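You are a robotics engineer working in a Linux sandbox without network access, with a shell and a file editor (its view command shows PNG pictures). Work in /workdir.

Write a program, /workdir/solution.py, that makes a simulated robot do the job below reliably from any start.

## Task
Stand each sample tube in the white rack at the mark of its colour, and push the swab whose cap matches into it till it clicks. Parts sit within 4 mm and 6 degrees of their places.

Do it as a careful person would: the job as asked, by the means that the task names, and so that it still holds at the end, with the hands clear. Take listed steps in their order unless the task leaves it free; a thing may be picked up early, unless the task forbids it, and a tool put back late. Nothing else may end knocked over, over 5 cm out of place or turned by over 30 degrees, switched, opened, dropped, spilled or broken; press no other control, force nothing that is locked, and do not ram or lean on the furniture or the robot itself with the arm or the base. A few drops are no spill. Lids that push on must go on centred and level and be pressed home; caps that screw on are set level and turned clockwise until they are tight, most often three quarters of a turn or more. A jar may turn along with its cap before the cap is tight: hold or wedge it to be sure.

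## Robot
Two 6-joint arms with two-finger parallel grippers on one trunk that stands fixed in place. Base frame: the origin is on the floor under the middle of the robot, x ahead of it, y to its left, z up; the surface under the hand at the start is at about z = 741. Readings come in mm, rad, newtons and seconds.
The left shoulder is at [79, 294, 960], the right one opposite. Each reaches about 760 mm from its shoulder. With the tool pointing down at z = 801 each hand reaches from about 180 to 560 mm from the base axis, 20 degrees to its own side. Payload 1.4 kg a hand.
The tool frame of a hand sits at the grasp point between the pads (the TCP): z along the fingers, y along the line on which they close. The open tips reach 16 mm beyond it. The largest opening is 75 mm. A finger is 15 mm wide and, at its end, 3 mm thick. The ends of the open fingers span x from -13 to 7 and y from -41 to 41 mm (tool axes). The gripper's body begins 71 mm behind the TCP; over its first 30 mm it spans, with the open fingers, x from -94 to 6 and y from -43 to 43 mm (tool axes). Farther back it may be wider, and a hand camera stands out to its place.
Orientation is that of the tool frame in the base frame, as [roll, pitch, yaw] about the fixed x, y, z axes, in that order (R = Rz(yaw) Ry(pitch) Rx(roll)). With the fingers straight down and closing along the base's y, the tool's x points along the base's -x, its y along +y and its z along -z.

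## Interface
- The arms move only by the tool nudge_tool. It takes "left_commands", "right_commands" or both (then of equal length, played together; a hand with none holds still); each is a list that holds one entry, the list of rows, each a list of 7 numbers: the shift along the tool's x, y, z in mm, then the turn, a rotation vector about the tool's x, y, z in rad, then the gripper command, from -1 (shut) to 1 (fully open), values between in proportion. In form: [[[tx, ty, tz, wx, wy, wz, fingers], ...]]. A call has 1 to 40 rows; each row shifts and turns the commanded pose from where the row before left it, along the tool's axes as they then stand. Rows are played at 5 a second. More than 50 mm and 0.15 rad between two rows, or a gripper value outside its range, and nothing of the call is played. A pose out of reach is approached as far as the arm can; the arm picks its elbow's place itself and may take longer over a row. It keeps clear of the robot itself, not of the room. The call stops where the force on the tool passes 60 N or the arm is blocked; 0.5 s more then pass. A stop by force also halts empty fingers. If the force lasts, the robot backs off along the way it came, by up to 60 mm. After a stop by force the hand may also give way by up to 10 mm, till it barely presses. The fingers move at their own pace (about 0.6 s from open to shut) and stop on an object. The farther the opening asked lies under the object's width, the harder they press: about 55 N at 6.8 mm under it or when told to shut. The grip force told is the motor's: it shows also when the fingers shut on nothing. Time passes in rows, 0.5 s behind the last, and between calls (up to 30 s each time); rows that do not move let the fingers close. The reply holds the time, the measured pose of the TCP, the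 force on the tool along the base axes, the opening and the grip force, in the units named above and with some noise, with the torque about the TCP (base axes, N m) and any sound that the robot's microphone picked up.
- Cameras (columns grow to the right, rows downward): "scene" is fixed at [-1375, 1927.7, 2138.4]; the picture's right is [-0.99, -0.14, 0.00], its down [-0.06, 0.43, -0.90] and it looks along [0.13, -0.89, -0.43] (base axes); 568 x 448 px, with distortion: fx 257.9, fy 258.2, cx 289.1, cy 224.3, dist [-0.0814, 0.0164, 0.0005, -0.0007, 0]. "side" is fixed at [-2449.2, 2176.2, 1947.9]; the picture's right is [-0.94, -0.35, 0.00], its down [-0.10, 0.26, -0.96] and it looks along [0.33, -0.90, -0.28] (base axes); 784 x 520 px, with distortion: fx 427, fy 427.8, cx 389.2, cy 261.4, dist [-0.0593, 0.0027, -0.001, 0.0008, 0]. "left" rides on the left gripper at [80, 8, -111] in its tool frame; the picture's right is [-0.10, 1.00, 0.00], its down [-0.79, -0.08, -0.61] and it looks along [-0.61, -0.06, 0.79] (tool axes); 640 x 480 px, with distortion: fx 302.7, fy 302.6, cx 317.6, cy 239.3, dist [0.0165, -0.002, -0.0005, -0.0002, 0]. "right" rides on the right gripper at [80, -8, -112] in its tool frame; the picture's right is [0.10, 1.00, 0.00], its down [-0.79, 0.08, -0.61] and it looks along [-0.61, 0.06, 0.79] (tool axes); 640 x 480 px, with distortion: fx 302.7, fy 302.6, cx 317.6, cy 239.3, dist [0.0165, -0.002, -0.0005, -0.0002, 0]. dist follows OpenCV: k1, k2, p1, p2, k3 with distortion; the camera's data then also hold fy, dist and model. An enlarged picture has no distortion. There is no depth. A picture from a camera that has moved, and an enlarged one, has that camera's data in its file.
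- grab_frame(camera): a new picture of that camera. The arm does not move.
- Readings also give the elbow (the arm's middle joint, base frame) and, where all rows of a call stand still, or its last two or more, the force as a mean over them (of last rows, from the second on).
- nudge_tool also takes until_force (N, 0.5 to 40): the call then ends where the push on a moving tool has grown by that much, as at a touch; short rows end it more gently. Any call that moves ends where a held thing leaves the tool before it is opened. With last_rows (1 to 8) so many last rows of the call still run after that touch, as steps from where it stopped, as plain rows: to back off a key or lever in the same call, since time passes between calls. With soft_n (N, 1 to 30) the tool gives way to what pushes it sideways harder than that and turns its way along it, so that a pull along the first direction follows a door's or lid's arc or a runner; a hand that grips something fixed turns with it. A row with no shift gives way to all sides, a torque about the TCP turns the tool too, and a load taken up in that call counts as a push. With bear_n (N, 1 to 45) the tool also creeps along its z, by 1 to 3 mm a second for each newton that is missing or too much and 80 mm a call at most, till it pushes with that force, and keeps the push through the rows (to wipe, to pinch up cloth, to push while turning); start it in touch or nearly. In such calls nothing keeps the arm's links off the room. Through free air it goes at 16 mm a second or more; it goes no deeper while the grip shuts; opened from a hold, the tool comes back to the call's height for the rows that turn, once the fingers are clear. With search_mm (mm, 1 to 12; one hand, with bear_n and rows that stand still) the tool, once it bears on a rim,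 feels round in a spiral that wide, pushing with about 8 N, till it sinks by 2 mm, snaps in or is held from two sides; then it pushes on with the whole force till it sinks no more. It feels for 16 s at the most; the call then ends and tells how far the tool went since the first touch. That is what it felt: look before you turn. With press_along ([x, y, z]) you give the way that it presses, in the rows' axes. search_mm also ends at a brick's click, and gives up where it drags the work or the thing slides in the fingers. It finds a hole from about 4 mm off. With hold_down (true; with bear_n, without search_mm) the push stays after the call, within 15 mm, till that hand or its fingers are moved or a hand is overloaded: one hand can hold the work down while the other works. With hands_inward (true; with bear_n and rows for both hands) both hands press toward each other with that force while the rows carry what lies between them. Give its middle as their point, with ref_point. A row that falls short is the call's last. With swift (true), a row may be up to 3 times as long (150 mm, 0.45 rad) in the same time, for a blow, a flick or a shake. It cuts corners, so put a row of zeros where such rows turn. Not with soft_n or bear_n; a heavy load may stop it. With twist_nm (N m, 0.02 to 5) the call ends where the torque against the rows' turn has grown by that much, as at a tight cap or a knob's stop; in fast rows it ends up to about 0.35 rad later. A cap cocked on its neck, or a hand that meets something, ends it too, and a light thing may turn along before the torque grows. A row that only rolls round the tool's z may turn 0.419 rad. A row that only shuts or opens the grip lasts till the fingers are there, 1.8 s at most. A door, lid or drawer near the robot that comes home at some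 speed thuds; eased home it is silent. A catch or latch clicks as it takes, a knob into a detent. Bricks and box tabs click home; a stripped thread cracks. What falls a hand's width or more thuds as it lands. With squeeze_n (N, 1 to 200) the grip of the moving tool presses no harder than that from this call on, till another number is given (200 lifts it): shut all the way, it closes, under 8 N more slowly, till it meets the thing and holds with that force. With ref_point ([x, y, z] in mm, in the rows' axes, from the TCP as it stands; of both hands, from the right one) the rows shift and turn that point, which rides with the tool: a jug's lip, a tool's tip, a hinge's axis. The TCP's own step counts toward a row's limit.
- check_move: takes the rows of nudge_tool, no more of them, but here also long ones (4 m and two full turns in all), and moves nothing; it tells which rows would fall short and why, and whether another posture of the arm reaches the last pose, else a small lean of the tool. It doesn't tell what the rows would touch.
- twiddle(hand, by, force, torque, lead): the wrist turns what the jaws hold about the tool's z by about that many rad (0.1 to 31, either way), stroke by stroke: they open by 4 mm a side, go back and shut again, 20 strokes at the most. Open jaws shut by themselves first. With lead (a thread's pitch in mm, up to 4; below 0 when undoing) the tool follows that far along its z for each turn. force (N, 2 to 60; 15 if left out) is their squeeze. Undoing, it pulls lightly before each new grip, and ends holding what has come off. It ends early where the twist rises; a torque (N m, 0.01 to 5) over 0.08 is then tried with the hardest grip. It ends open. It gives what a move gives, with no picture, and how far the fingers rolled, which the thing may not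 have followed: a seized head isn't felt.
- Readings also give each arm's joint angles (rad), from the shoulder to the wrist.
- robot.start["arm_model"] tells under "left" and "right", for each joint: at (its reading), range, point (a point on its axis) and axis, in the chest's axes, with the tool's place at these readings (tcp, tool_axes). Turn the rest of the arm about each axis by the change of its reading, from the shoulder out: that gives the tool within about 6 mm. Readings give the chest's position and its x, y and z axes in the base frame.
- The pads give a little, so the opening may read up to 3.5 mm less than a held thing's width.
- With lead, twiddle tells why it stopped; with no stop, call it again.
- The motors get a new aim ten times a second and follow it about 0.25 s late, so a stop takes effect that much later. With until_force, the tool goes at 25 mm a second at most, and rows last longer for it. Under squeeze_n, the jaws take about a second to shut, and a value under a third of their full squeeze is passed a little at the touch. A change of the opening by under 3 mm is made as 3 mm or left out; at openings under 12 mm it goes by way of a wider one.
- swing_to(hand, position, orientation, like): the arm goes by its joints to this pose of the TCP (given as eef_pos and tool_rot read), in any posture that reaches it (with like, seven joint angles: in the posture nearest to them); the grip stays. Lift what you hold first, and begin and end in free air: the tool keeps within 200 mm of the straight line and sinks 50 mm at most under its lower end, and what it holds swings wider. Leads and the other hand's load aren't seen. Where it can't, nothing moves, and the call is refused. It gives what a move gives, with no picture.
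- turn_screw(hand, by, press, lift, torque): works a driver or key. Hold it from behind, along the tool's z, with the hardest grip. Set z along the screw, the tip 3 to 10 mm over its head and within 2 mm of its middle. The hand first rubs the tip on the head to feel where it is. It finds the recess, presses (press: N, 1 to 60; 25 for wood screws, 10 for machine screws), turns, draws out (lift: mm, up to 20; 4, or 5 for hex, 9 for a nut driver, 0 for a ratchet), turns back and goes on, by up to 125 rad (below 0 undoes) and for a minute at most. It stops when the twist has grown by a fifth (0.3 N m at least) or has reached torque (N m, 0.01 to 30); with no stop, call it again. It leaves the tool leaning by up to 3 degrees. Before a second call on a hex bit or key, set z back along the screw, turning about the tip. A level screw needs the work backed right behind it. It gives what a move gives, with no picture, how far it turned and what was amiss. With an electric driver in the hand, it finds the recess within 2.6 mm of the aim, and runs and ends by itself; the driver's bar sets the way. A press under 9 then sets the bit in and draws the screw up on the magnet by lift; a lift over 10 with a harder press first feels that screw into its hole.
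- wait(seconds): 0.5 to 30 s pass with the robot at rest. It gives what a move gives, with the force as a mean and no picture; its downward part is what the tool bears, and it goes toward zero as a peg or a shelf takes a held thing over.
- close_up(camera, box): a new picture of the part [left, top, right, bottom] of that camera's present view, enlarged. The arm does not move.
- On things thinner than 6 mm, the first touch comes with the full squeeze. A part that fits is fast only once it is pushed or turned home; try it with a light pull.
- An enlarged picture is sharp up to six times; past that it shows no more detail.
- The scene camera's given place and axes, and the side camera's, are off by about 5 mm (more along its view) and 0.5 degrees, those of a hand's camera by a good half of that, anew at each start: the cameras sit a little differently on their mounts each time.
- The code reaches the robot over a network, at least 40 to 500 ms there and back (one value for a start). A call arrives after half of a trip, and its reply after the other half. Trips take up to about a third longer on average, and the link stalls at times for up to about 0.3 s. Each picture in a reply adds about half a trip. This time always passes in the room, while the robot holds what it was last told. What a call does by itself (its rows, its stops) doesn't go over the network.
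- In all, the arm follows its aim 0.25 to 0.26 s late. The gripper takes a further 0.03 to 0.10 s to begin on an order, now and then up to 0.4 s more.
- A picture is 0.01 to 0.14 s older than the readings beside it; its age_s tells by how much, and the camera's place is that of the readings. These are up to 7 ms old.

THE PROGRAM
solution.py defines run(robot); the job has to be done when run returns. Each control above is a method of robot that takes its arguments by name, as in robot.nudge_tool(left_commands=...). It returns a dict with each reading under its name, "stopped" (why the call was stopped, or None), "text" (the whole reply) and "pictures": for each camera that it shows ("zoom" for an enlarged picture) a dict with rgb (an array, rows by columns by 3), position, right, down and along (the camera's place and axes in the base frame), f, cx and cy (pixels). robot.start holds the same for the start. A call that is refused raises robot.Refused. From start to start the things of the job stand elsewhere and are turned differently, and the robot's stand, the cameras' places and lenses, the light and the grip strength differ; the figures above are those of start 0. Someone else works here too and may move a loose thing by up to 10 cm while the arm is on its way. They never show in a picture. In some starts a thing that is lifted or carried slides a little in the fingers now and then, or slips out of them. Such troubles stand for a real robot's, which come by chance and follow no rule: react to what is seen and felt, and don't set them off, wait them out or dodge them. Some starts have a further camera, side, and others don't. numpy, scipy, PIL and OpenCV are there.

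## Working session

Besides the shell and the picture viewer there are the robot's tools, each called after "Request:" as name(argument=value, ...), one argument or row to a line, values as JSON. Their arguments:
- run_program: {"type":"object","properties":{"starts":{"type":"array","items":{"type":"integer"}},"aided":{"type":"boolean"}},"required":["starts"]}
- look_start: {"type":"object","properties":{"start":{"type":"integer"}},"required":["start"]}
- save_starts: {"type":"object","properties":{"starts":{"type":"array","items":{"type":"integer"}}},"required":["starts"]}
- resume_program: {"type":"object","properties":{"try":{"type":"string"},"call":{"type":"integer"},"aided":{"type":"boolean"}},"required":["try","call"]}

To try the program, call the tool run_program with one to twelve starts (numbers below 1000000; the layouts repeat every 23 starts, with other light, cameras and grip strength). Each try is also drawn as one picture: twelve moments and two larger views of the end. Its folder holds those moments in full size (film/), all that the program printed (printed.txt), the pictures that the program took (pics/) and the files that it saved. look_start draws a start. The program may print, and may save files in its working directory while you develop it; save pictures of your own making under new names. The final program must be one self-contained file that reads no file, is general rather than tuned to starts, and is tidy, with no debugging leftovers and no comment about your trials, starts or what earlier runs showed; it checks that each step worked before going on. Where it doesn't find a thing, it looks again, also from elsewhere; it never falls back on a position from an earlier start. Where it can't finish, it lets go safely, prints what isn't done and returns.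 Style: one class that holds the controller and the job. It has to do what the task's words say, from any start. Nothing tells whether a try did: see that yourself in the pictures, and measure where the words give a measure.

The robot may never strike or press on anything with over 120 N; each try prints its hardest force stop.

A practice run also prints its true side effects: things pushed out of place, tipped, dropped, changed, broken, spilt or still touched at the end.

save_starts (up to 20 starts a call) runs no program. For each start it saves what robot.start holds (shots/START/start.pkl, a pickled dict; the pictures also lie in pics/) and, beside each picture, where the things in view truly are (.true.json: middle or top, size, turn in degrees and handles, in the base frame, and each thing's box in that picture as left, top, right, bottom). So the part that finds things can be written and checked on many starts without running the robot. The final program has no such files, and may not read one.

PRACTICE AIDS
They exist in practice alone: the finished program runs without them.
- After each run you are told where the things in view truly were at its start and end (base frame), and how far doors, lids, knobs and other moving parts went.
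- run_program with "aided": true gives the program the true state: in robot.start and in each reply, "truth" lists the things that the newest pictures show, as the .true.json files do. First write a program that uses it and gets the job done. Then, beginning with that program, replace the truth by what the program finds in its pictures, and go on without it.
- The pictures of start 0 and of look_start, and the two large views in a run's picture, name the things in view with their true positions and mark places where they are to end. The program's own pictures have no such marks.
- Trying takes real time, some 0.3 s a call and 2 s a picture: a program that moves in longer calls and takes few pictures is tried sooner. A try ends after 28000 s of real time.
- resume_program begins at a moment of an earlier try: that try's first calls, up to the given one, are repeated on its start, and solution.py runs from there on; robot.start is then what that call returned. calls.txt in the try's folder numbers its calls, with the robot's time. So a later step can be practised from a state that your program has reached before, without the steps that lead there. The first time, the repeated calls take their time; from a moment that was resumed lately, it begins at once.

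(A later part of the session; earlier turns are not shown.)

Request:
run_program(
  starts=[12,13,14,15,16],
)

```text
start 12: the program ran to its end; ended at 716 s after 430 calls; force stops 0; side effects: none; picture: runs/025_start12/film.png
truly, at the start (base frame, mm): red banded tube middle [471.0, 178.0, 786.0], turned -88.0 degrees; yellow banded tube middle [342.0, 173.0, 786.0], turned -88.0 degrees; green banded tube middle [514.0, 180.0, 786.0], turned -88.0 degrees; blue banded tube middle [385.0, 175.0, 786.0], turned -88.0 degrees; purple banded tube middle [428.0, 177.0, 786.0], turned -88.0 degrees; red capped swab middle [455.0, -238.0, 794.0], turned -67.0 degrees; yellow capped swab middle [574.0, -187.0, 794.0], turned -67.0 degrees; green capped swab middle [495.0, -221.0, 794.0], turned -67.0 degrees; blue capped swab middle [416.0, -255.0, 794.0], turned -67.0 degrees; purple capped swab middle [534.0, -204.0, 794.0], turned -67.0 degrees; label card middle [393.0, 450.0, 765.0], turned -94.0 degrees; label block middle [408.0, 449.0, 750.0], turned -94.0 degrees; teal swab middle [535.0, 449.0, 749.0], turned -4.0 degrees; teal swab middle [534.0, 426.0, 749.0], turned -4.0 degrees; teal swab middle [537.0, 472.0, 749.0], turned -4.0 degrees; teal swab middle [538.0, 495.0, 749.0], turned -4.0 degrees
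truly, at the end (base frame, mm): red banded tube middle [478.0, 45.0, 787.0], turned -82.0 degrees; yellow banded tube middle [475.0, 0.0, 787.0], turned -79.0 degrees; green banded tube middle [471.0, -46.0, 787.0], turned -92.0 degrees; blue banded tube middle [468.0, -92.0, 787.0], turned -97.0 degrees; purple banded tube middle [465.0, -138.0, 787.0], turned -124.0 degrees; red capped swab middle [478.0, 45.0, 806.0], turned -69.0 degrees; yellow capped swab middle [475.0, 0.0, 806.0], turned -62.0 degrees; green capped swab middle [471.0, -46.0, 806.0], turned -65.0 degrees; blue capped swab middle [468.0, -92.0, 806.0], turned -70.0 degrees; purple capped swab middle [465.0, -138.0, 806.0], turned -77.0 degrees; label card middle [393.0, 450.0, 765.0], turned -94.0 degrees; label block middle [408.0, 449.0, 750.0], turned -94.0 degrees; grey tube block middle [430.0, 176.0, 750.0], turned -88.0 degrees; swab stand middle [495.0, -221.0, 778.0], turned -67.0 degrees; teal swab middle [530.0, 379.0, 749.0], turned -4.0 degrees; oil stained swab middle [532.0, 403.0, 749.0], turned -4.0 degrees

start 13: the program ran to its end; ended at 692 s after 447 calls; force stops 0; side effects: none; picture: runs/025_start13/film.png
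truly, at the start (base frame, mm): red banded tube middle [489.0, 377.0, 778.0], turned -69.0 degrees; yellow banded tube middle [378.0, 333.0, 778.0], turned -69.0 degrees; green banded tube middle [526.0, 391.0, 778.0], turned -69.0 degrees; blue banded tube middle [415.0, 348.0, 778.0], turned -69.0 degrees; purple banded tube middle [452.0, 362.0, 778.0], turned -69.0 degrees; red capped swab middle [549.0, -57.0, 786.0], turned -53.0 degrees; yellow capped swab middle [644.0, 14.0, 786.0], turned -53.0 degrees; green capped swab middle [580.0, -33.0, 786.0], turned -53.0 degrees; blue capped swab middle [517.0, -81.0, 786.0], turned -53.0 degrees; purple capped swab middle [612.0, -9.0, 786.0], turned -53.0 degrees; label card middle [361.0, 620.0, 761.0], turned -86.0 degrees; label block middle [376.0, 621.0, 746.0], turned -86.0 degrees; grey tube block middle [452.0, 362.0, 745.0], turned -69.0 degrees; teal swab middle [509.0, 543.0, 747.0], turned 4.0 degrees; teal swab middle [507.0, 567.0, 747.0], turned 4.0 degrees; oil stained swab middle [505.0, 591.0, 747.0], turned 4.0 degrees
truly, at the end (base frame, mm): red banded tube middle [502.0, 224.0, 779.0], turned -81.0 degrees; yellow banded tube middle [506.0, 181.0, 779.0], turned -75.0 degrees; green banded tube middle [509.0, 139.0, 779.0], turned -86.0 degrees; blue banded tube middle [512.0, 97.0, 779.0], turned -78.0 degrees; purple banded tube middle [516.0, 54.0, 779.0], turned -84.0 degrees; red capped swab middle [502.0, 224.0, 797.0], turned -18.0 degrees; yellow capped swab middle [506.0, 181.0, 797.0], turned -9.0 degrees; green capped swab middle [508.0, 139.0, 797.0], turned -26.0 degrees; blue capped swab middle [512.0, 97.0, 797.0], turned -44.0 degrees; purple capped swab middle [516.0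, 54.0, 797.0], turned -63.0 degrees; grey tube block middle [455.0, 363.0, 745.0], turned -68.0 degrees; label card middle [361.0, 620.0, 761.0], turned -86.0 degrees; label block middle [376.0, 621.0, 746.0], turned -86.0 degrees; teal swab middle [504.0, 615.0, 747.0], turned 4.0 degrees; swab rest middle [504.0, 615.0, 739.0], turned -86.0 degrees; teal swab middle [500.0, 663.0, 747.0], turned 4.0 degrees

start 14: the program ran to its end; ended at 779 s after 518 calls; force stops 0; side effects: none; picture: runs/025_start14/film.png
truly, at the start (base frame, mm): red banded tube middle [324.0, 174.0, 785.0], turned -12.0 degrees; yellow banded tube middle [297.0, 43.0, 785.0], turned -12.0 degrees; green banded tube middle [333.0, 218.0, 785.0], turned -12.0 degrees; blue banded tube middle [306.0, 87.0, 785.0], turned -12.0 degrees; purple banded tube middle [315.0, 131.0, 785.0], turned -12.0 degrees; red capped swab middle [546.0, -157.0, 794.0], turned -36.0 degrees; yellow capped swab middle [625.0, -49.0, 794.0], turned -36.0 degrees; green capped swab middle [573.0, -121.0, 794.0], turned -36.0 degrees; blue capped swab middle [520.0, -193.0, 794.0], turned -36.0 degrees; purple capped swab middle [599.0, -85.0, 794.0], turned -36.0 degrees; grey tube block middle [315.0, 131.0, 748.0], turned -12.0 degrees; sample swab leaflet middle [567.0, 239.0, 873.0], turned -37.0 degrees; label block middle [28.0, 301.0, 747.0], turned -41.0 degrees; swab stand middle [573.0, -121.0, 777.0], turned -36.0 degrees
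truly, at the end (base frame, mm): red banded tube middle [389.0, 115.0, 786.0], turned 40.0 degrees; yellow banded tube middle [425.0, 84.0, 786.0], turned 63.0 degrees; green banded tube middle [461.0, 52.0, 786.0], turned 35.0 degrees; blue banded tube middle [497.0, 20.0, 786.0], turned -26.0 degrees; purple banded tube middle [533.0, -11.0, 786.0], turned -26.0 degrees; red capped swab middle [389.0, 115.0, 806.0], turned -1.0 degrees; yellow capped swab middle [425.0, 84.0, 806.0], turned -16.0 degrees; green capped swab middle [461.0, 52.0, 806.0], turned -4.0 degrees; blue capped swab middle [497.0, 20.0, 806.0], turned -3.0 degrees; purple capped swab middle [533.0, -11.0, 806.0], turned -12.0 degrees; grey tube block middle [315.0, 132.0, 748.0], turned -11.0 degrees; label block middle [28.0, 301.0, 747.0], turned -41.0 degrees; sample swab leaflet middle [567.0, 239.0, 873.0], turned -37.0 degrees; travel case leaflet middle [124.0, 716.0, 873.0], turned -41.0 degrees

start 15: the program ran to its end; ended at 721 s after 418 calls; force stops 0; side effects: none; picture: runs/025_start15/film.png
truly, at the start (base frame, mm): red banded tube middle [380.0, 305.0, 790.0], turned -120.0 degrees; yellow banded tube middle [272.0, 367.0, 790.0], turned -120.0 degrees; green banded tube middle [417.0, 285.0, 790.0], turned -120.0 degrees; blue banded tube middle [308.0, 346.0, 790.0], turned -120.0 degrees; purple banded tube middle [344.0, 326.0, 790.0], turned -120.0 degrees; red capped swab middle [367.0, -189.0, 798.0], turned -69.0 degrees; yellow capped swab middle [483.0, -144.0, 798.0], turned -69.0 degrees; green capped swab middle [405.0, -174.0, 798.0], turned -69.0 degrees; blue capped swab middle [328.0, -205.0, 798.0], turned -69.0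 degrees; purple capped swab middle [444.0, -159.0, 798.0], turned -69.0 degrees; grey tube block middle [344.0, 326.0, 755.0], turned -120.0 degrees; swab stand middle [405.0, -174.0, 782.0], turned -69.0 degrees; teal swab middle [412.0, 477.0, 755.0], turned 4.0 degrees; teal swab middle [411.0, 501.0, 755.0], turned 4.0 degrees; oil stained swab middle [409.0, 525.0, 755.0], turned 4.0 degrees; label card middle [265.0, 554.0, 771.0], turned -86.0 degrees
truly, at the end (base frame, mm): red banded tube middle [404.0, 161.0, 791.0], turned -130.0 degrees; yellow banded tube middle [408.0, 118.0, 791.0], turned -143.0 degrees; green banded tube middle [410.0, 73.0, 791.0], turned -123.0 degrees; blue banded tube middle [414.0, 29.0, 791.0], turned -139.0 degrees; purple banded tube middle [417.0, -16.0, 791.0], turned -131.0 degrees; red capped swab middle [404.0, 161.0, 809.0], turned -65.0 degrees; yellow capped swab middle [408.0, 118.0, 809.0], turned -65.0 degrees; green capped swab middle [410.0, 73.0, 809.0], turned -68.0 degrees; blue capped swab middle [414.0, 29.0, 809.0], turned -71.0 degrees; purple capped swab middle [417.0, -16.0, 809.0], turned -70.0 degrees; grey tube block middle [346.0, 326.0, 755.0], turned -120.0 degrees; label card middle [265.0, 554.0, 771.0], turned -86.0 degrees; label block middle [280.0, 555.0, 755.0], turned -86.0 degrees; swab stand middle [406.0, -174.0, 782.0], turned -69.0 degrees; swab rest middle [407.0, 549.0, 747.0], turned -86.0 degrees

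start 16: the program ran to its end; ended at 847 s after 507 calls; force stops 0; side effects: none; picture: runs/025_start16/film.png
truly, at the start (base frame, mm): red banded tube middle [508.0, 193.0, 783.0], turned -99.0 degrees; yellow banded tube middle [377.0, 214.0, 783.0], turned -99.0 degrees; green banded tube middle [552.0, 186.0, 783.0], turned -99.0 degrees; blue banded tube middle [421.0, 207.0, 783.0], turned -99.0 degrees; purple banded tube middle [464.0, 200.0, 783.0], turned -99.0 degrees; red capped swab middle [431.0, -212.0, 792.0], turned -77.0 degrees; yellow capped swab middle [561.0, -182.0, 792.0], turned -77.0 degrees; blue capped swab middle [388.0, -222.0, 792.0], turned -77.0 degrees; label card middle [376.0, 490.0, 761.0], turned -88.0 degrees; label block middle [391.0, 490.0, 745.0], turned -88.0 degrees; swab stand middle [475.0, -202.0, 775.0], turned -77.0 degrees; teal swab middle [518.0, 480.0, 746.0], turned 2.0 degrees; oil stained swab middle [519.0, 454.0, 746.0], turned 2.0 degrees; teal swab middle [517.0, 506.0, 746.0], turned 2.0 degrees; teal swab middle [520.0, 428.0, 746.0], turned 2.0 degrees; teal swab middle [516.0, 532.0, 746.0], turned 2.0 degrees
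truly, at the end (base frame, mm): red banded tube middle [501.0, 98.0, 784.0], turned -86.0 degrees; yellow banded tube middle [503.0, 51.0, 784.0], turned -92.0 degrees; green banded tube middle [504.0, 4.0, 784.0], turned -93.0 degrees; blue banded tube middle [506.0, -44.0, 784.0], turned -83.0 degrees; purple banded tube middle [508.0, -90.0, 784.0], turned -103.0 degrees; red capped swab middle [501.0, 98.0, 803.0], turned -76.0 degrees; yellow capped swab middle [503.0, 51.0, 804.0], turned -66.0 degrees; green capped swab middle [504.0, 4.0, 803.0], turned -70.0 degrees; blue capped swab middle [506.0, -44.0, 804.0], turned -81.0 degrees; purple capped swab middle [508.0, -90.0, 804.0], turned -80.0 degrees; label card middle [376.0, 490.0, 761.0], turned -88.0 degrees; label block middle [391.0, 490.0, 745.0], turned -88.0 degrees; swab stand middle [476.0, -200.0, 775.0], turned -77.0 degrees; grey tube block middle [465.0, 200.0, 746.0], turned -99.0 degrees; swab rest middle [518.0, 480.0, 738.0], turned -88.0 degrees
```

View /workdir/runs/025_start14/film.png

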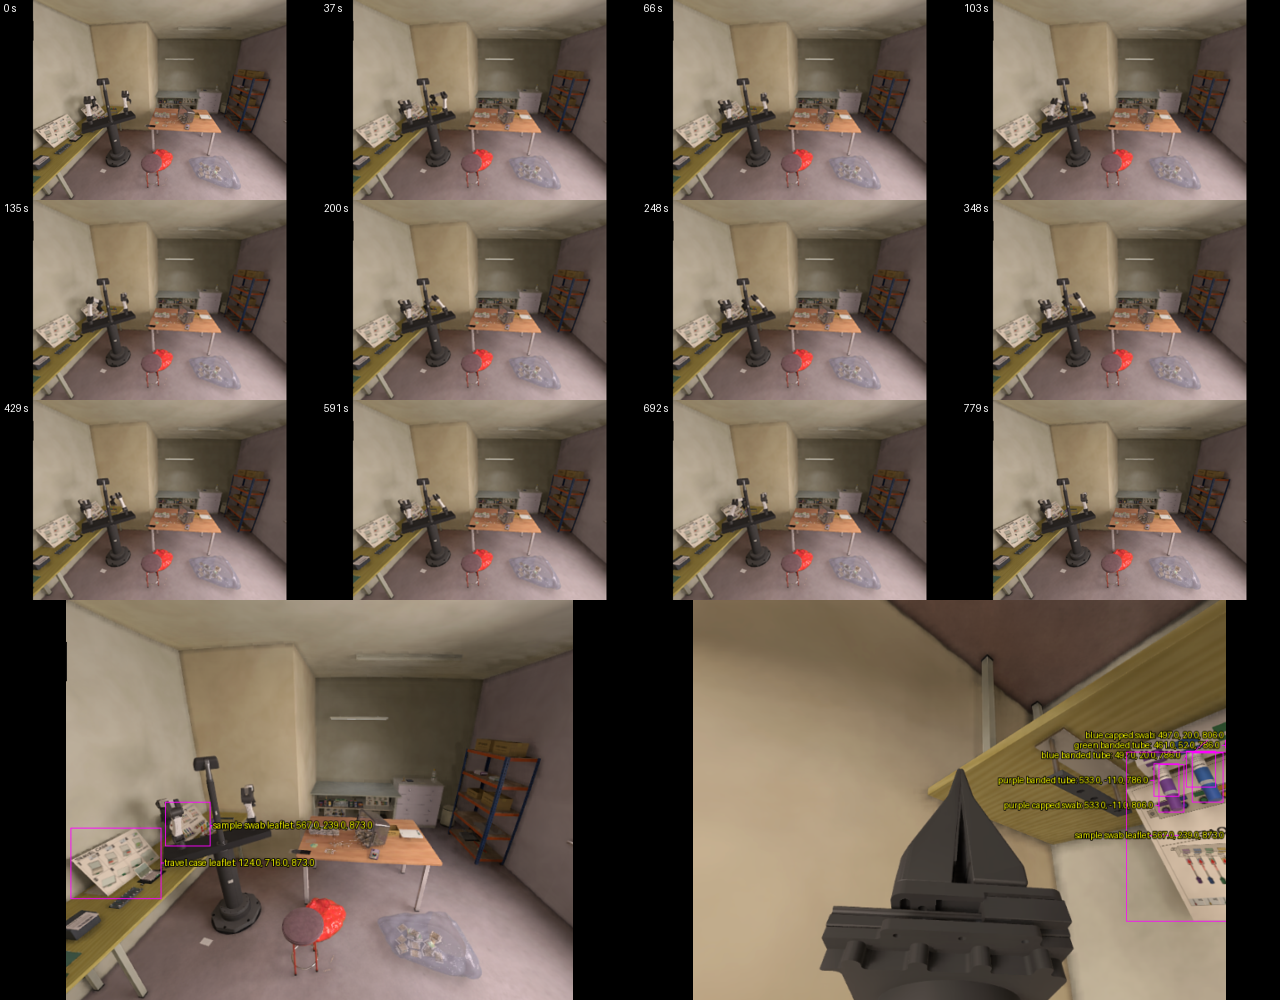

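```bash
cd /workdir && for s in 12 13 14 15 16; do echo "== $s"; cat runs/025_start$s/printed.txt | head; ls runs/025_start$s; grep -c -i -E "snap|click" runs/025_start$s/calls.txt; done; head -5 runs/025_start12/calls.txt | cut -c1-250
```

```text
== 12
calls.txt
film
film.png
pics
printed.txt
solution.py
0
== 13
calls.txt
film
film.png
pics
printed.txt
solution.py
0
== 14
calls.txt
film
film.png
pics
printed.txt
solution.py
0
== 15
calls.txt
film
film.png
pics
printed.txt
solution.py
0
== 16
calls.txt
film
film.png
pics
printed.txt
solution.py
0
1 0.9 s nudge_tool
2 3.9 s nudge_tool
3 4.9 s nudge_tool
4 7.9 s nudge_tool
5 8.9 s nudge_tool
```

Request:
run_program(
  starts=[17,18,19,20,21,22],
)

```text
start 17: the program ran to its end; ended at 561 s after 374 calls; force stops 0; side effects: none; picture: runs/026_start17/film.png
truly, at the start (base frame, mm): red banded tube middle [471.0, 169.0, 778.0], turned -98.0 degrees; yellow banded tube middle [352.0, 187.0, 778.0], turned -98.0 degrees; green banded tube middle [510.0, 163.0, 778.0], turned -98.0 degrees; blue banded tube middle [392.0, 181.0, 778.0], turned -98.0 degrees; purple banded tube middle [431.0, 175.0, 778.0], turned -98.0 degrees; red capped swab middle [293.0, -241.0, 786.0], turned -89.0 degrees; yellow capped swab middle [413.0, -238.0, 786.0], turned -89.0 degrees; green capped swab middle [333.0, -240.0, 786.0], turned -89.0 degrees; blue capped swab middle [253.0, -241.0, 786.0], turned -89.0 degrees; purple capped swab middle [373.0, -239.0, 786.0], turned -89.0 degrees; label card middle [309.0, 467.0, 761.0], turned -92.0 degrees; label block middle [324.0, 466.0, 745.0], turned -92.0 degrees; swab stand middle [333.0, -240.0, 771.0], turned -89.0 degrees; teal swab middle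 [450.0, 447.0, 746.0], turned -2.0 degrees; oil stained swab middle [449.0, 421.0, 746.0], turned -2.0 degrees; teal swab middle [451.0, 472.0, 746.0], turned -2.0 degrees
truly, at the end (base frame, mm): red banded tube middle [406.0, 59.0, 779.0], turned -96.0 degrees; yellow banded tube middle [404.0, 16.0, 779.0], turned -89.0 degrees; green banded tube middle [403.0, -27.0, 779.0], turned -99.0 degrees; blue banded tube middle [401.0, -70.0, 779.0], turned -93.0 degrees; purple banded tube middle [400.0, -112.0, 779.0], turned -103.0 degrees; red capped swab middle [406.0, 59.0, 796.0], turned -91.0 degrees; yellow capped swab middle [404.0, 16.0, 796.0], turned -91.0 degrees; green capped swab middle [403.0, -27.0, 796.0], turned -90.0 degrees; blue capped swab middle [401.0, -70.0, 796.0], turned -112.0 degrees; purple capped swab middle [400.0, -112.0, 796.0], turned -92.0 degrees; label card middle [309.0, 467.0, 761.0], turned -92.0 degrees; swab stand middle [334.0, -239.0, 771.0], turned -89.0 degrees; label block middle [324.0, 466.0, 745.0], turned -92.0 degrees; swab rest middle [450.0, 447.0, 738.0], turned -92.0 degrees; grey tube block middle [432.0, 174.0, 744.0], turned -99.0 degrees

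start 18: the program ran to its end; ended at 922 s after 685 calls; force stops 0; side effects: none; picture: runs/026_start18/film.png
truly, at the start (base frame, mm): red banded tube middle [442.0, 237.0, 789.0], turned -75.0 degrees; yellow banded tube middle [311.0, 201.0, 789.0], turned -75.0 degrees; green banded tube middle [486.0, 249.0, 789.0], turned -75.0 degrees; blue banded tube middle [355.0, 213.0, 789.0], turned -75.0 degrees; purple banded tube middle [398.0, 225.0, 789.0], turned -75.0 degrees; red capped swab middle [332.0, -194.0, 798.0], turned -87.0 degrees; yellow capped swab middle [468.0, -187.0, 798.0], turned -87.0 degrees; green capped swab middle [378.0, -192.0, 798.0], turned -87.0 degrees; blue capped swab middle [287.0, -197.0, 798.0], turned -87.0 degrees; purple capped swab middle [423.0, -189.0, 798.0], turned -87.0 degrees; swab stand middle [378.0, -192.0, 780.0], turned -87.0 degrees; grey tube block middle [398.0, 225.0, 751.0], turned -75.0 degrees; teal swab middle [468.0, 432.0, 751.0], turned -5.0 degrees; teal swab middle [471.0, 457.0, 751.0], turned -5.0 degrees; label card middle [335.0, 535.0, 765.0], turned -95.0 degrees; sample swab leaflet middle [652.0, 76.0, 878.0], turned -94.0 degrees
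truly, at the end (base frame, mm): red banded tube middle [412.0, 133.0, 790.0], turned -82.0 degrees; yellow banded tube middle [408.0, 85.0, 790.0], turned -61.0 degrees; green banded tube middle [404.0, 36.0, 790.0], turned -84.0 degrees; blue banded tube middle [399.0, -12.0, 790.0], turned -71.0 degrees; purple banded tube middle [395.0, -60.0, 790.0], turned -80.0 degrees; red capped swab middle [413.0, 133.0, 810.0], turned -66.0 degrees; yellow capped swab middle [408.0, 85.0, 810.0], turned -100.0 degrees; green capped swab middle [404.0, 37.0, 810.0], turned -96.0 degrees; blue capped swab middle [399.0, -12.0, 810.0], turned -103.0 degrees; purple capped swab middle [395.0, -60.0, 810.0], turned -94.0 degrees; label card middle [335.0, 535.0, 765.0], turned -95.0 degrees; label block middle [350.0, 533.0, 750.0], turned -95.0 degrees; grey tube block middle [401.0, 224.0, 751.0], turned -74.0 degrees; swab stand middle [378.0, -192.0, 780.0], turned -87.0 degrees; swab rest middle [475.0, 507.0, 743.0], turned -95.0 degrees

start 19: the program ran to its end; ended at 611 s after 428 calls; force stops 0; side effects: none; picture: runs/026_start19/film.png
truly, at the start (base frame, mm): red banded tube middle [455.0, 254.0, 787.0], turned -98.0 degrees; yellow banded tube middle [335.0, 270.0, 787.0], turned -98.0 degrees; green banded tube middle [496.0, 248.0, 787.0], turned -98.0 degrees; blue banded tube middle [375.0, 265.0, 787.0], turned -98.0 degrees; purple banded tube middle [415.0, 259.0, 787.0], turned -98.0 degrees; red capped swab middle [452.0, -177.0, 795.0], turned -128.0 degrees; yellow capped swab middle [549.0, -252.0, 795.0], turned -128.0 degrees; green capped swab middle [484.0, -202.0, 795.0], turned -128.0 degrees; blue capped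 swab middle [420.0, -152.0, 795.0], turned -128.0 degrees; purple capped swab middle [517.0, -227.0, 795.0], turned -128.0 degrees; label card middle [394.0, 506.0, 769.0], turned -92.0 degrees; label block middle [409.0, 505.0, 754.0], turned -92.0 degrees; swab stand middle [484.0, -202.0, 780.0], turned -128.0 degrees; grey tube block middle [415.0, 259.0, 753.0], turned -98.0 degrees; teal swab middle [535.0, 484.0, 754.0], turned -2.0 degrees; oil stained swab middle [534.0, 460.0, 754.0], turned -2.0 degrees
truly, at the end (base frame, mm): red banded tube middle [488.0, 98.0, 788.0], turned -105.0 degrees; yellow banded tube middle [486.0, 55.0, 788.0], turned -101.0 degrees; green banded tube middle [484.0, 11.0, 788.0], turned -106.0 degrees; blue banded tube middle [482.0, -32.0, 788.0], turned -102.0 degrees; purple banded tube middle [480.0, -76.0, 788.0], turned -106.0 degrees; red capped swab middle [488.0, 98.0, 806.0], turned -132.0 degrees; yellow capped swab middle [486.0, 55.0, 806.0], turned -124.0 degrees; green capped swab middle [484.0, 11.0, 806.0], turned -115.0 degrees; blue capped swab middle [482.0, -32.0, 806.0], turned -140.0 degrees; purple capped swab middle [480.0, -76.0, 806.0], turned -136.0 degrees; label card middle [394.0, 506.0, 769.0], turned -92.0 degrees; grey tube block middle [422.0, 258.0, 753.0], turned -98.0 degrees; label block middle [409.0, 505.0, 754.0], turned -92.0 degrees; swab stand middle [485.0, -202.0, 780.0], turned -128.0 degrees; swab rest middle [535.0, 484.0, 746.0], turned -92.0 degrees

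start 20: the program ran to its end; ended at 668 s after 455 calls; force stops 0; side effects: none; picture: runs/026_start20/film.png
truly, at the start (base frame, mm): red banded tube middle [497.0, 169.0, 779.0], turned -125.0 degrees; yellow banded tube middle [401.0, 236.0, 779.0], turned -125.0 degrees; green banded tube middle [529.0, 147.0, 779.0], turned -125.0 degrees; blue banded tube middle [433.0, 213.0, 779.0], turned -125.0 degrees; purple banded tube middle [465.0, 191.0, 779.0], turned -125.0 degrees; red capped swab middle [450.0, -297.0, 787.0], turned -109.0 degrees; green capped swab middle [487.0, -310.0, 787.0], turned -109.0 degrees; blue capped swab middle [413.0, -285.0, 787.0], turned -109.0 degrees; purple capped swab middle [524.0, -322.0, 787.0], turned -109.0 degrees; label card middle [444.0, 453.0, 763.0], turned -95.0 degrees; label block middle [459.0, 451.0, 748.0], turned -95.0 degrees; swab stand middle [487.0, -310.0, 772.0], turned -109.0 degrees; teal swab middle [584.0, 425.0, 748.0], turned -5.0 degrees; oil stained swab middle [582.0, 400.0, 748.0], turned -5.0 degrees; teal swab middle [587.0, 449.0, 748.0], turned -5.0 degrees; teal swab middle [580.0, 375.0, 748.0], turned -5.0 degrees
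truly, at the end (base frame, mm): red banded tube middle [518.0, 37.0, 780.0], turned -123.0 degrees; yellow banded tube middle [514.0, -4.0, 780.0], turned -126.0 degrees; green banded tube middle [510.0, -46.0, 780.0], turned -123.0 degrees; blue banded tube middle [507.0, -87.0, 780.0], turned -132.0 degrees; purple banded tube middle [503.0, -129.0, 780.0], turned -134.0 degrees; red capped swab middle [518.0, 37.0, 797.0], turned -98.0 degrees; yellow capped swab middle [514.0, -4.0, 797.0], turned -93.0 degrees; green capped swab middle [510.0, -46.0, 797.0], turned -90.0 degrees; blue capped swab middle [507.0, -87.0, 797.0], turned -111.0 degrees; purple capped swab middle [503.0, -129.0, 797.0], turned -103.0 degrees; label card middle [444.0, 453.0, 763.0], turned -95.0 degrees; label block middle [459.0, 451.0, 748.0], turned -95.0 degrees; swab stand middle [487.0, -310.0, 772.0], turned -109.0 degrees; grey tube block middle [468.0, 190.0, 747.0], turned -125.0 degrees; swab rest middle [584.0, 425.0, 740.0], turned -95.0 degrees

start 21: the program ran to its end; ended at 710 s after 493 calls; force stops 0; side effects: none; picture: runs/026_start21/film.png
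truly, at the start (base frame, mm): red banded tube middle [540.0, 294.0, 794.0], turned -55.0 degrees; yellow banded tube middle [444.0, 226.0, 794.0], turned -55.0 degrees; green banded tube middle [573.0, 317.0, 794.0], turned -55.0 degrees; blue banded tube middle [476.0, 249.0, 794.0], turned -55.0 degrees; purple banded tube middle [508.0, 272.0, 794.0], turned -55.0 degrees; red capped swab middle [469.0, -163.0, 802.0], turned -49.0 degrees; yellow capped swab middle [558.0, -86.0, 802.0], turned -49.0 degrees; green capped swab middle [499.0, -137.0, 802.0], turned -49.0 degrees; blue capped swab middle [439.0, -188.0, 802.0], turned -49.0 degrees; purple capped swab middle [529.0, -111.0, 802.0], turned -49.0 degrees; grey tube block middle [508.0, 272.0, 761.0], turned -55.0 degrees; swab stand middle [499.0, -137.0, 787.0], turned -49.0 degrees; label card middle [385.0, 576.0, 778.0], turned -85.0 degrees; teal swab middle [534.0, 495.0, 763.0], turned 5.0 degrees; label block middle [400.0, 577.0, 762.0], turned -85.0 degrees; teal swab middle [532.0, 521.0, 763.0], turned 5.0 degrees
truly, at the end (base frame, mm): red banded tube middle [529.0, 181.0, 795.0], turned -41.0 degrees; yellow banded tube middle [533.0, 139.0, 795.0], turned -55.0 degrees; green banded tube middle [536.0, 96.0, 795.0], turned -57.0 degrees; blue banded tube middle [540.0, 55.0, 795.0], turned -54.0 degrees; purple banded tube middle [543.0, 12.0, 795.0], turned -49.0 degrees; red capped swab middle [529.0, 181.0, 813.0], turned 0.0 degrees; yellow capped swab middle [533.0, 139.0, 813.0], turned -11.0 degrees; green capped swab middle [536.0, 96.0, 813.0], turned -5.0 degrees; blue capped swab middle [540.0, 55.0, 813.0], turned -50.0 degrees; purple capped swab middle [543.0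, 12.0, 813.0], turned -53.0 degrees; label card middle [385.0, 576.0, 778.0], turned -85.0 degrees; label block middle [400.0, 577.0, 762.0], turned -85.0 degrees; grey tube block middle [513.0, 271.0, 761.0], turned -55.0 degrees; teal swab middle [532.0, 521.0, 763.0], turned 5.0 degrees; swab stand middle [500.0, -138.0, 787.0], turned -49.0 degrees; teal swab middle [528.0, 573.0, 763.0], turned 5.0 degrees

start 22: the program ran to its end; ended at 848 s after 438 calls; force stops 0; side effects: none; picture: runs/026_start22/film.png
truly, at the start (base frame, mm): red banded tube middle [475.0, 265.0, 787.0], turned -102.0 degrees; yellow banded tube middle [344.0, 293.0, 787.0], turned -102.0 degrees; green banded tube middle [519.0, 256.0, 787.0], turned -102.0 degrees; blue banded tube middle [388.0, 284.0, 787.0], turned -102.0 degrees; purple banded tube middle [431.0, 275.0, 787.0], turned -102.0 degrees; red capped swab middle [400.0, -195.0, 796.0], turned -88.0 degrees; yellow capped swab middle [533.0, -190.0, 796.0], turned -88.0 degrees; green capped swab middle [444.0, -193.0, 796.0], turned -88.0 degrees; blue capped swab middle [355.0, -197.0, 796.0], turned -88.0 degrees; purple capped swab middle [489.0, -192.0, 796.0], turned -88.0 degrees; grey tube block middle [431.0, 275.0, 750.0], turned -102.0 degrees; swab stand middle [444.0, -193.0, 779.0], turned -88.0 degrees; teal swab middle [514.0, 450.0, 749.0], turned -5.0 degrees; teal swab middle [516.0, 475.0, 749.0], turned -5.0 degrees; label card middle [381.0, 553.0, 764.0], turned -95.0 degrees; label block middle [395.0, 551.0, 749.0], turned -95.0 degrees
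truly, at the end (base frame, mm): red banded tube middle [458.0, 150.0, 788.0], turned -108.0 degrees; yellow banded tube middle [453.0, 102.0, 788.0], turned -113.0 degrees; green banded tube middle [449.0, 55.0, 788.0], turned -110.0 degrees; blue banded tube middle [444.0, 7.0, 788.0], turned -116.0 degrees; purple banded tube middle [441.0, -41.0, 788.0], turned -111.0 degrees; red capped swab middle [458.0, 150.0, 808.0], turned -80.0 degrees; yellow capped swab middle [453.0, 102.0, 808.0], turned -58.0 degrees; green capped swab middle [449.0, 55.0, 808.0], turned -87.0 degrees; blue capped swab middle [444.0, 7.0, 808.0], turned -98.0 degrees; purple capped swab middle [441.0, -41.0, 808.0], turned -92.0 degrees; grey tube block middle [431.0, 275.0, 750.0], turned -102.0 degrees; label card middle [381.0, 553.0, 764.0], turned -95.0 degrees; label block middle [395.0, 551.0, 749.0], turned -95.0 degrees; swab stand middle [445.0, -193.0, 779.0], turned -88.0 degrees; swab rest middle [521.0, 525.0, 741.0], turned -95.0 degrees
```

```bash
cd /workdir && for d in runs/025_start* runs/026_start*; do echo "$d printed=$(wc -c < $d/printed.txt) $(awk '{print $4}' $d/calls.txt | sort | uniq -c | tr '\n' ' ') grabs at: $(grep grab_frame $d/calls.txt | awk '{print $1}' | tr '\n' ' ')"; done; ls runs/026_start18/pics | wc -l; ls runs/026_start18/pics | head -20; grep -v -E "(nudge_tool|close_up|grab_frame|check_move)$" runs/026_start18/calls.txt | head
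```

```text
runs/025_start12 printed=0      47 check_move      95 close_up       6 grab_frame     282 nudge_tool  grabs at: 7 11 14 19 23 26 
runs/025_start13 printed=0      49 check_move      93 close_up       6 grab_frame     299 nudge_tool  grabs at: 7 11 14 19 23 26 
runs/025_start14 printed=0      54 check_move     107 close_up       8 grab_frame     349 nudge_tool  grabs at: 7 11 14 19 22 25 29 32 
runs/025_start15 printed=0      47 check_move      96 close_up       6 grab_frame     269 nudge_tool  grabs at: 7 11 14 19 23 26 
runs/025_start16 printed=0      56 check_move     107 close_up       6 grab_frame     338 nudge_tool  grabs at: 7 11 14 19 23 26 
runs/026_start17 printed=0      44 check_move      89 close_up       6 grab_frame     235 nudge_tool  grabs at: 7 11 14 19 23 26 
runs/026_start18 printed=0     169 check_move     115 close_up      17 grab_frame     384 nudge_tool  grabs at: 7 11 14 19 23 26 344 347 350 514 517 539 542 561 564 585 588 
runs/026_start19 printed=0      52 check_move      93 close_up       6 grab_frame     277 nudge_tool  grabs at: 7 11 14 19 23 26 
runs/026_start20 printed=0      59 check_move      97 close_up       6 grab_frame     293 nudge_tool  grabs at: 7 11 14 19 23 26 
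runs/026_start21 printed=0      84 check_move     104 close_up       6 grab_frame     299 nudge_tool  grabs at: 7 11 14 19 23 26 
runs/026_start22 printed=0      49 check_move      96 close_up       9 grab_frame     284 nudge_tool  grabs at: 7 11 14 19 22 25 28 32 35 
272
000_left.json
000_left.png
000_right.json
000_right.png
000_scene.json
000_scene.png
000_side.json
000_side.png
008_left.json
008_left.png
013_left.json
013_left.png
017_left.json
017_left.png
023_right.json
023_right.png
029_right.json
029_right.png
032_right.json
032_right.png
```

```bash
cd /workdir && cat show.py
```

```text
import sys
exec(open('off.py').read())
def getview(L,call):
    n,kw,o=L[call]
    c,pic=list(o['pictures'].items())[0]
    h=kw.get('camera',c)
    f0=L[0][2]['pictures'][h]['f'] if h in L[0][2]['pictures'] else 303
    return SimpleNamespace(image=np.float32(decode(pic)),focal=np.array([pic['f'],pic.get('fy',pic['f'])]),centre=np.array([pic['cx'],pic['cy']]),dist=np.array(pic.get('dist',np.zeros(5)),float),zoom=pic['f']/f0,masked=True,hand=h,camera=campose(pic))
def show(run,calls,crop=None,k=1,cols=3,out='tmp/s.png',plain=False,gain=1):
    L=pickle.load(open(f'runs/{run}/log.pkl','rb')); N=pickle.load(open(f'runs/{run}/notes.pkl','rb'))
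    ims=[]
    for call in calls:
        v=getview(L,call); im=cv2.resize(np.uint8(np.clip(v.image[:,:,::-1]*gain,0,255)),None,fx=k,fy=k,interpolation=cv2.INTER_CUBIC if k>=1 else cv2.INTER_AREA)
        for n in N:
            if n['call']==call and not plain:
                v.camera,v.tool,v.opening=n['camera'],n['tool'],n['opening']
                ol=partial(tube_outline if n['kind']=='tube' else swab_outline,colour=n['colour'],free=n['free'])
                im=draw(v,ol,n['scale'],n['pose'],im,k=k,col=(255,255,0) if n['tag']=='grip' else (0,255,255))
        if crop: im=im[int(crop[1]*k):int(crop[3]*k),int(crop[0]*k):int(crop[2]*k)].copy()
        cv2.putText(im,str(call),(4,16),0,.55,(255,255,255),2); ims.append(im)
    while len(ims)%cols: ims.append(0*ims[0])
    h=max(i.shape[0] for i in ims); w=max(i.shape[1] for i in ims)
    ims=[cv2.copyMakeBorder(i,0,h-i.shape[0],0,w-i.shape[1],0) for i in ims]
    cv2.imwrite(out,np.vstack([np.hstack(ims[i:i+cols]) for i in range(0,len(ims),cols)]))
if __name__=='__main__':
    kw=eval('dict(%s)'%(sys.argv[3] if len(sys.argv)>3 else ''))
    show(sys.argv[1],eval(sys.argv[2]),**kw)
```

```bash
cd /workdir && cat > fshow.py <<'E'
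import sys,glob,cv2,numpy as np,os
run=sys.argv[1]; a,b=int(sys.argv[2]),int(sys.argv[3]); cols=int(sys.argv[4]) if len(sys.argv)>4 else 4
calls=[l.split() for l in open(f'runs/{run}/calls.txt')]
pc=[(int(c[0]),c[1]) for c in calls if c[3] in('grab_frame','close_up')]
pics=sorted([p for p in glob.glob(f'runs/{run}/pics/*.png') if not os.path.basename(p).startswith('000_')],key=lambda p:int(os.path.basename(p).split('_')[0]))
print(len(pc),len(pics))
ims=[]
for (c,t),p in zip(pc,pics):
    if a<=c<=b:
        im=cv2.resize(cv2.imread(p),(400,300),interpolation=cv2.INTER_AREA)[::-1,::-1].copy()
        cv2.putText(im,f'{c} {t}s',(4,16),0,.55,(255,255,255),2); ims.append(im)
while len(ims)%cols: ims.append(0*ims[0])
cv2.imwrite('tmp/s.png',np.vstack([np.hstack(ims[i:i+cols]) for i in range(0,len(ims),cols)]))
E
python fshow.py 026_start18 325 545 4
```

```text
132 132
```

View /workdir/tmp/s.png

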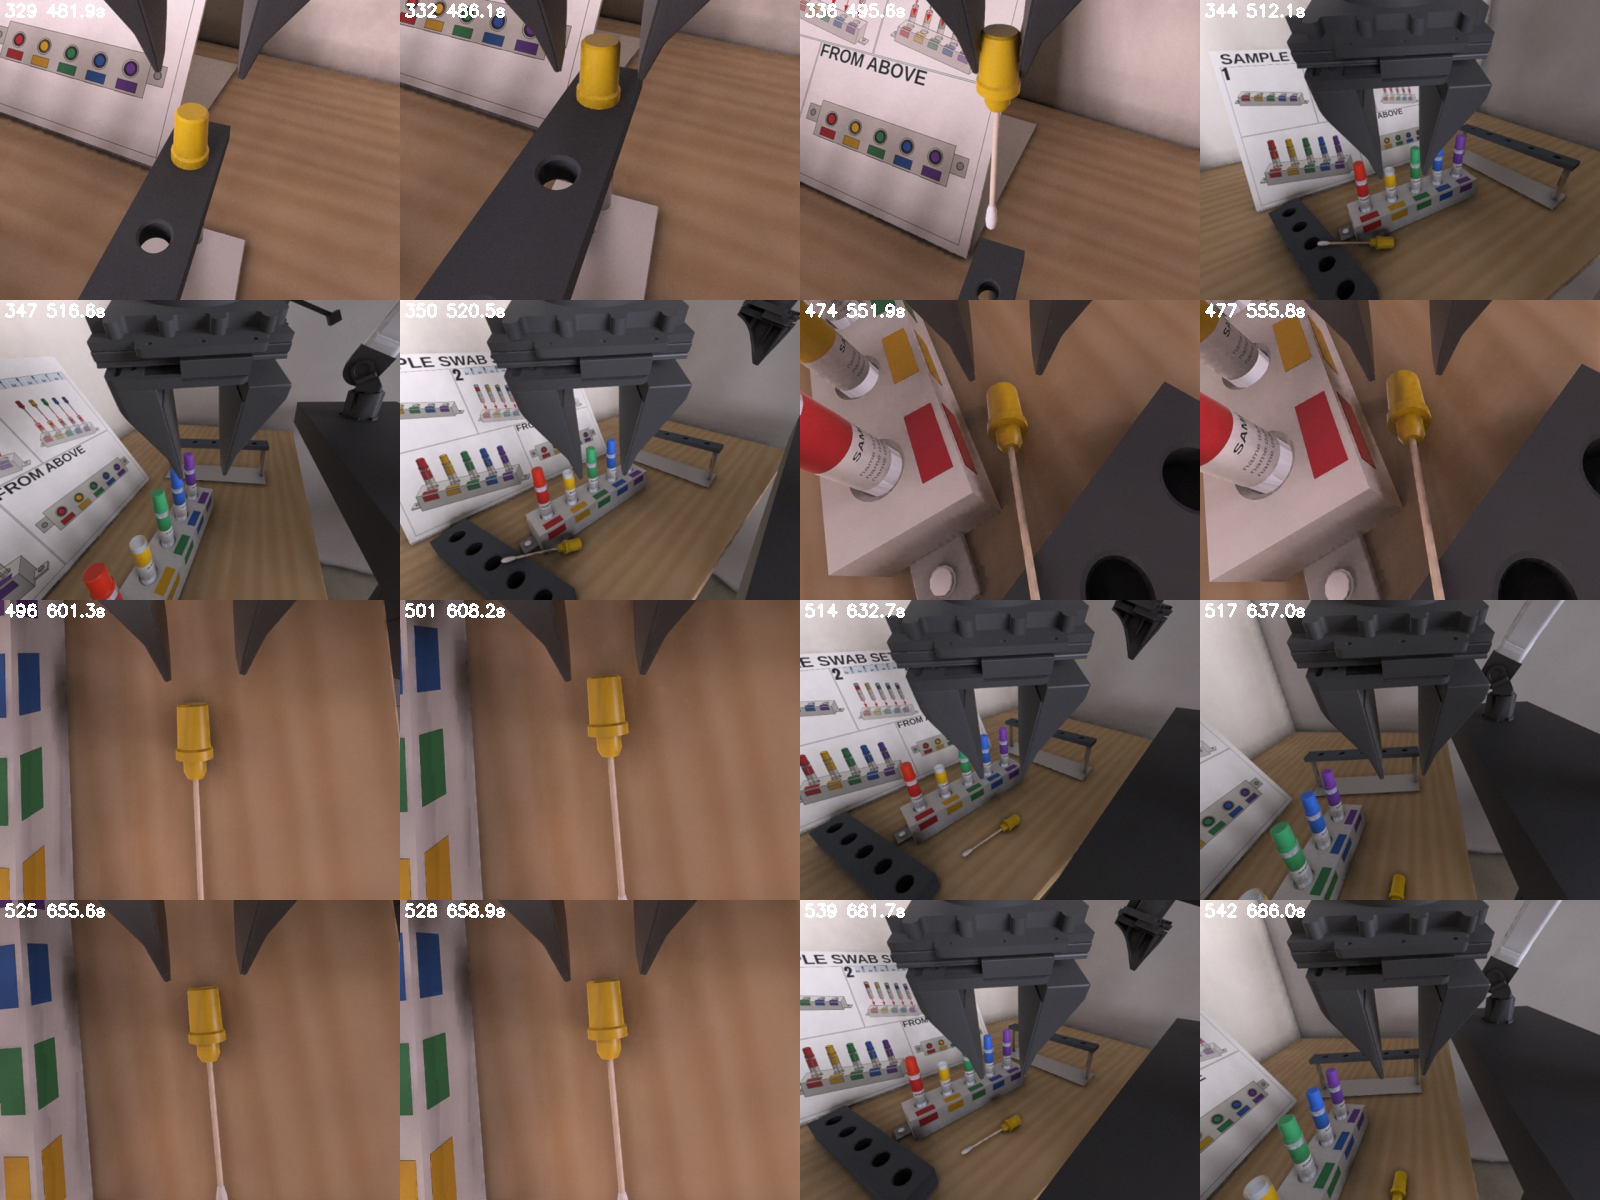

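```bash
cd /workdir && python fshow.py 026_start18 546 625 4; sed -n '496,513p;525,538p;594,606p' runs/026_start18/calls.txt | tr '\n' ';'; cp solution.py tmp/final_v6.py; mkdir -p tmp/src_v6 && cp src/*.py tmp/src_v6/
```

```text
132 132
496 601.3 s close_up;497 603.1 s nudge_tool;498 604.7 s nudge_tool;499 606.3 s nudge_tool;500 608.1 s nudge_tool;501 608.2 s close_up;502 609.8 s nudge_tool;503 611.4 s nudge_tool;504 613.0 s nudge_tool;505 614.5 s nudge_tool;506 616.1 s nudge_tool;507 617.7 s nudge_tool;508 619.9 s nudge_tool;509 622.5 s nudge_tool;510 624.0 s nudge_tool;511 626.6 s nudge_tool;512 628.0 s nudge_tool;513 632.6 s nudge_tool;525 655.6 s close_up;526 657.2 s nudge_tool;527 658.8 s nudge_tool;528 658.9 s close_up;529 660.5 s nudge_tool;530 662.1 s nudge_tool;531 663.7 s nudge_tool;532 665.2 s nudge_tool;533 667.9 s nudge_tool;534 670.7 s nudge_tool;535 673.1 s nudge_tool;536 675.7 s nudge_tool;537 677.1 s nudge_tool;538 681.6 s nudge_tool;594 788.0 s nudge_tool;595 793.6 s nudge_tool;596 793.7 s close_up;597 795.5 s nudge_tool;598 795.6 s close_up;599 797.2 s nudge_tool;600 799.4 s nudge_tool;601 802.0 s nudge_tool;602 804.4 s nudge_tool;603 804.4 s close_up;604 804.6 s check_move;605 806.0 s nudge_tool;606 812.0 s nudge_tool;
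```

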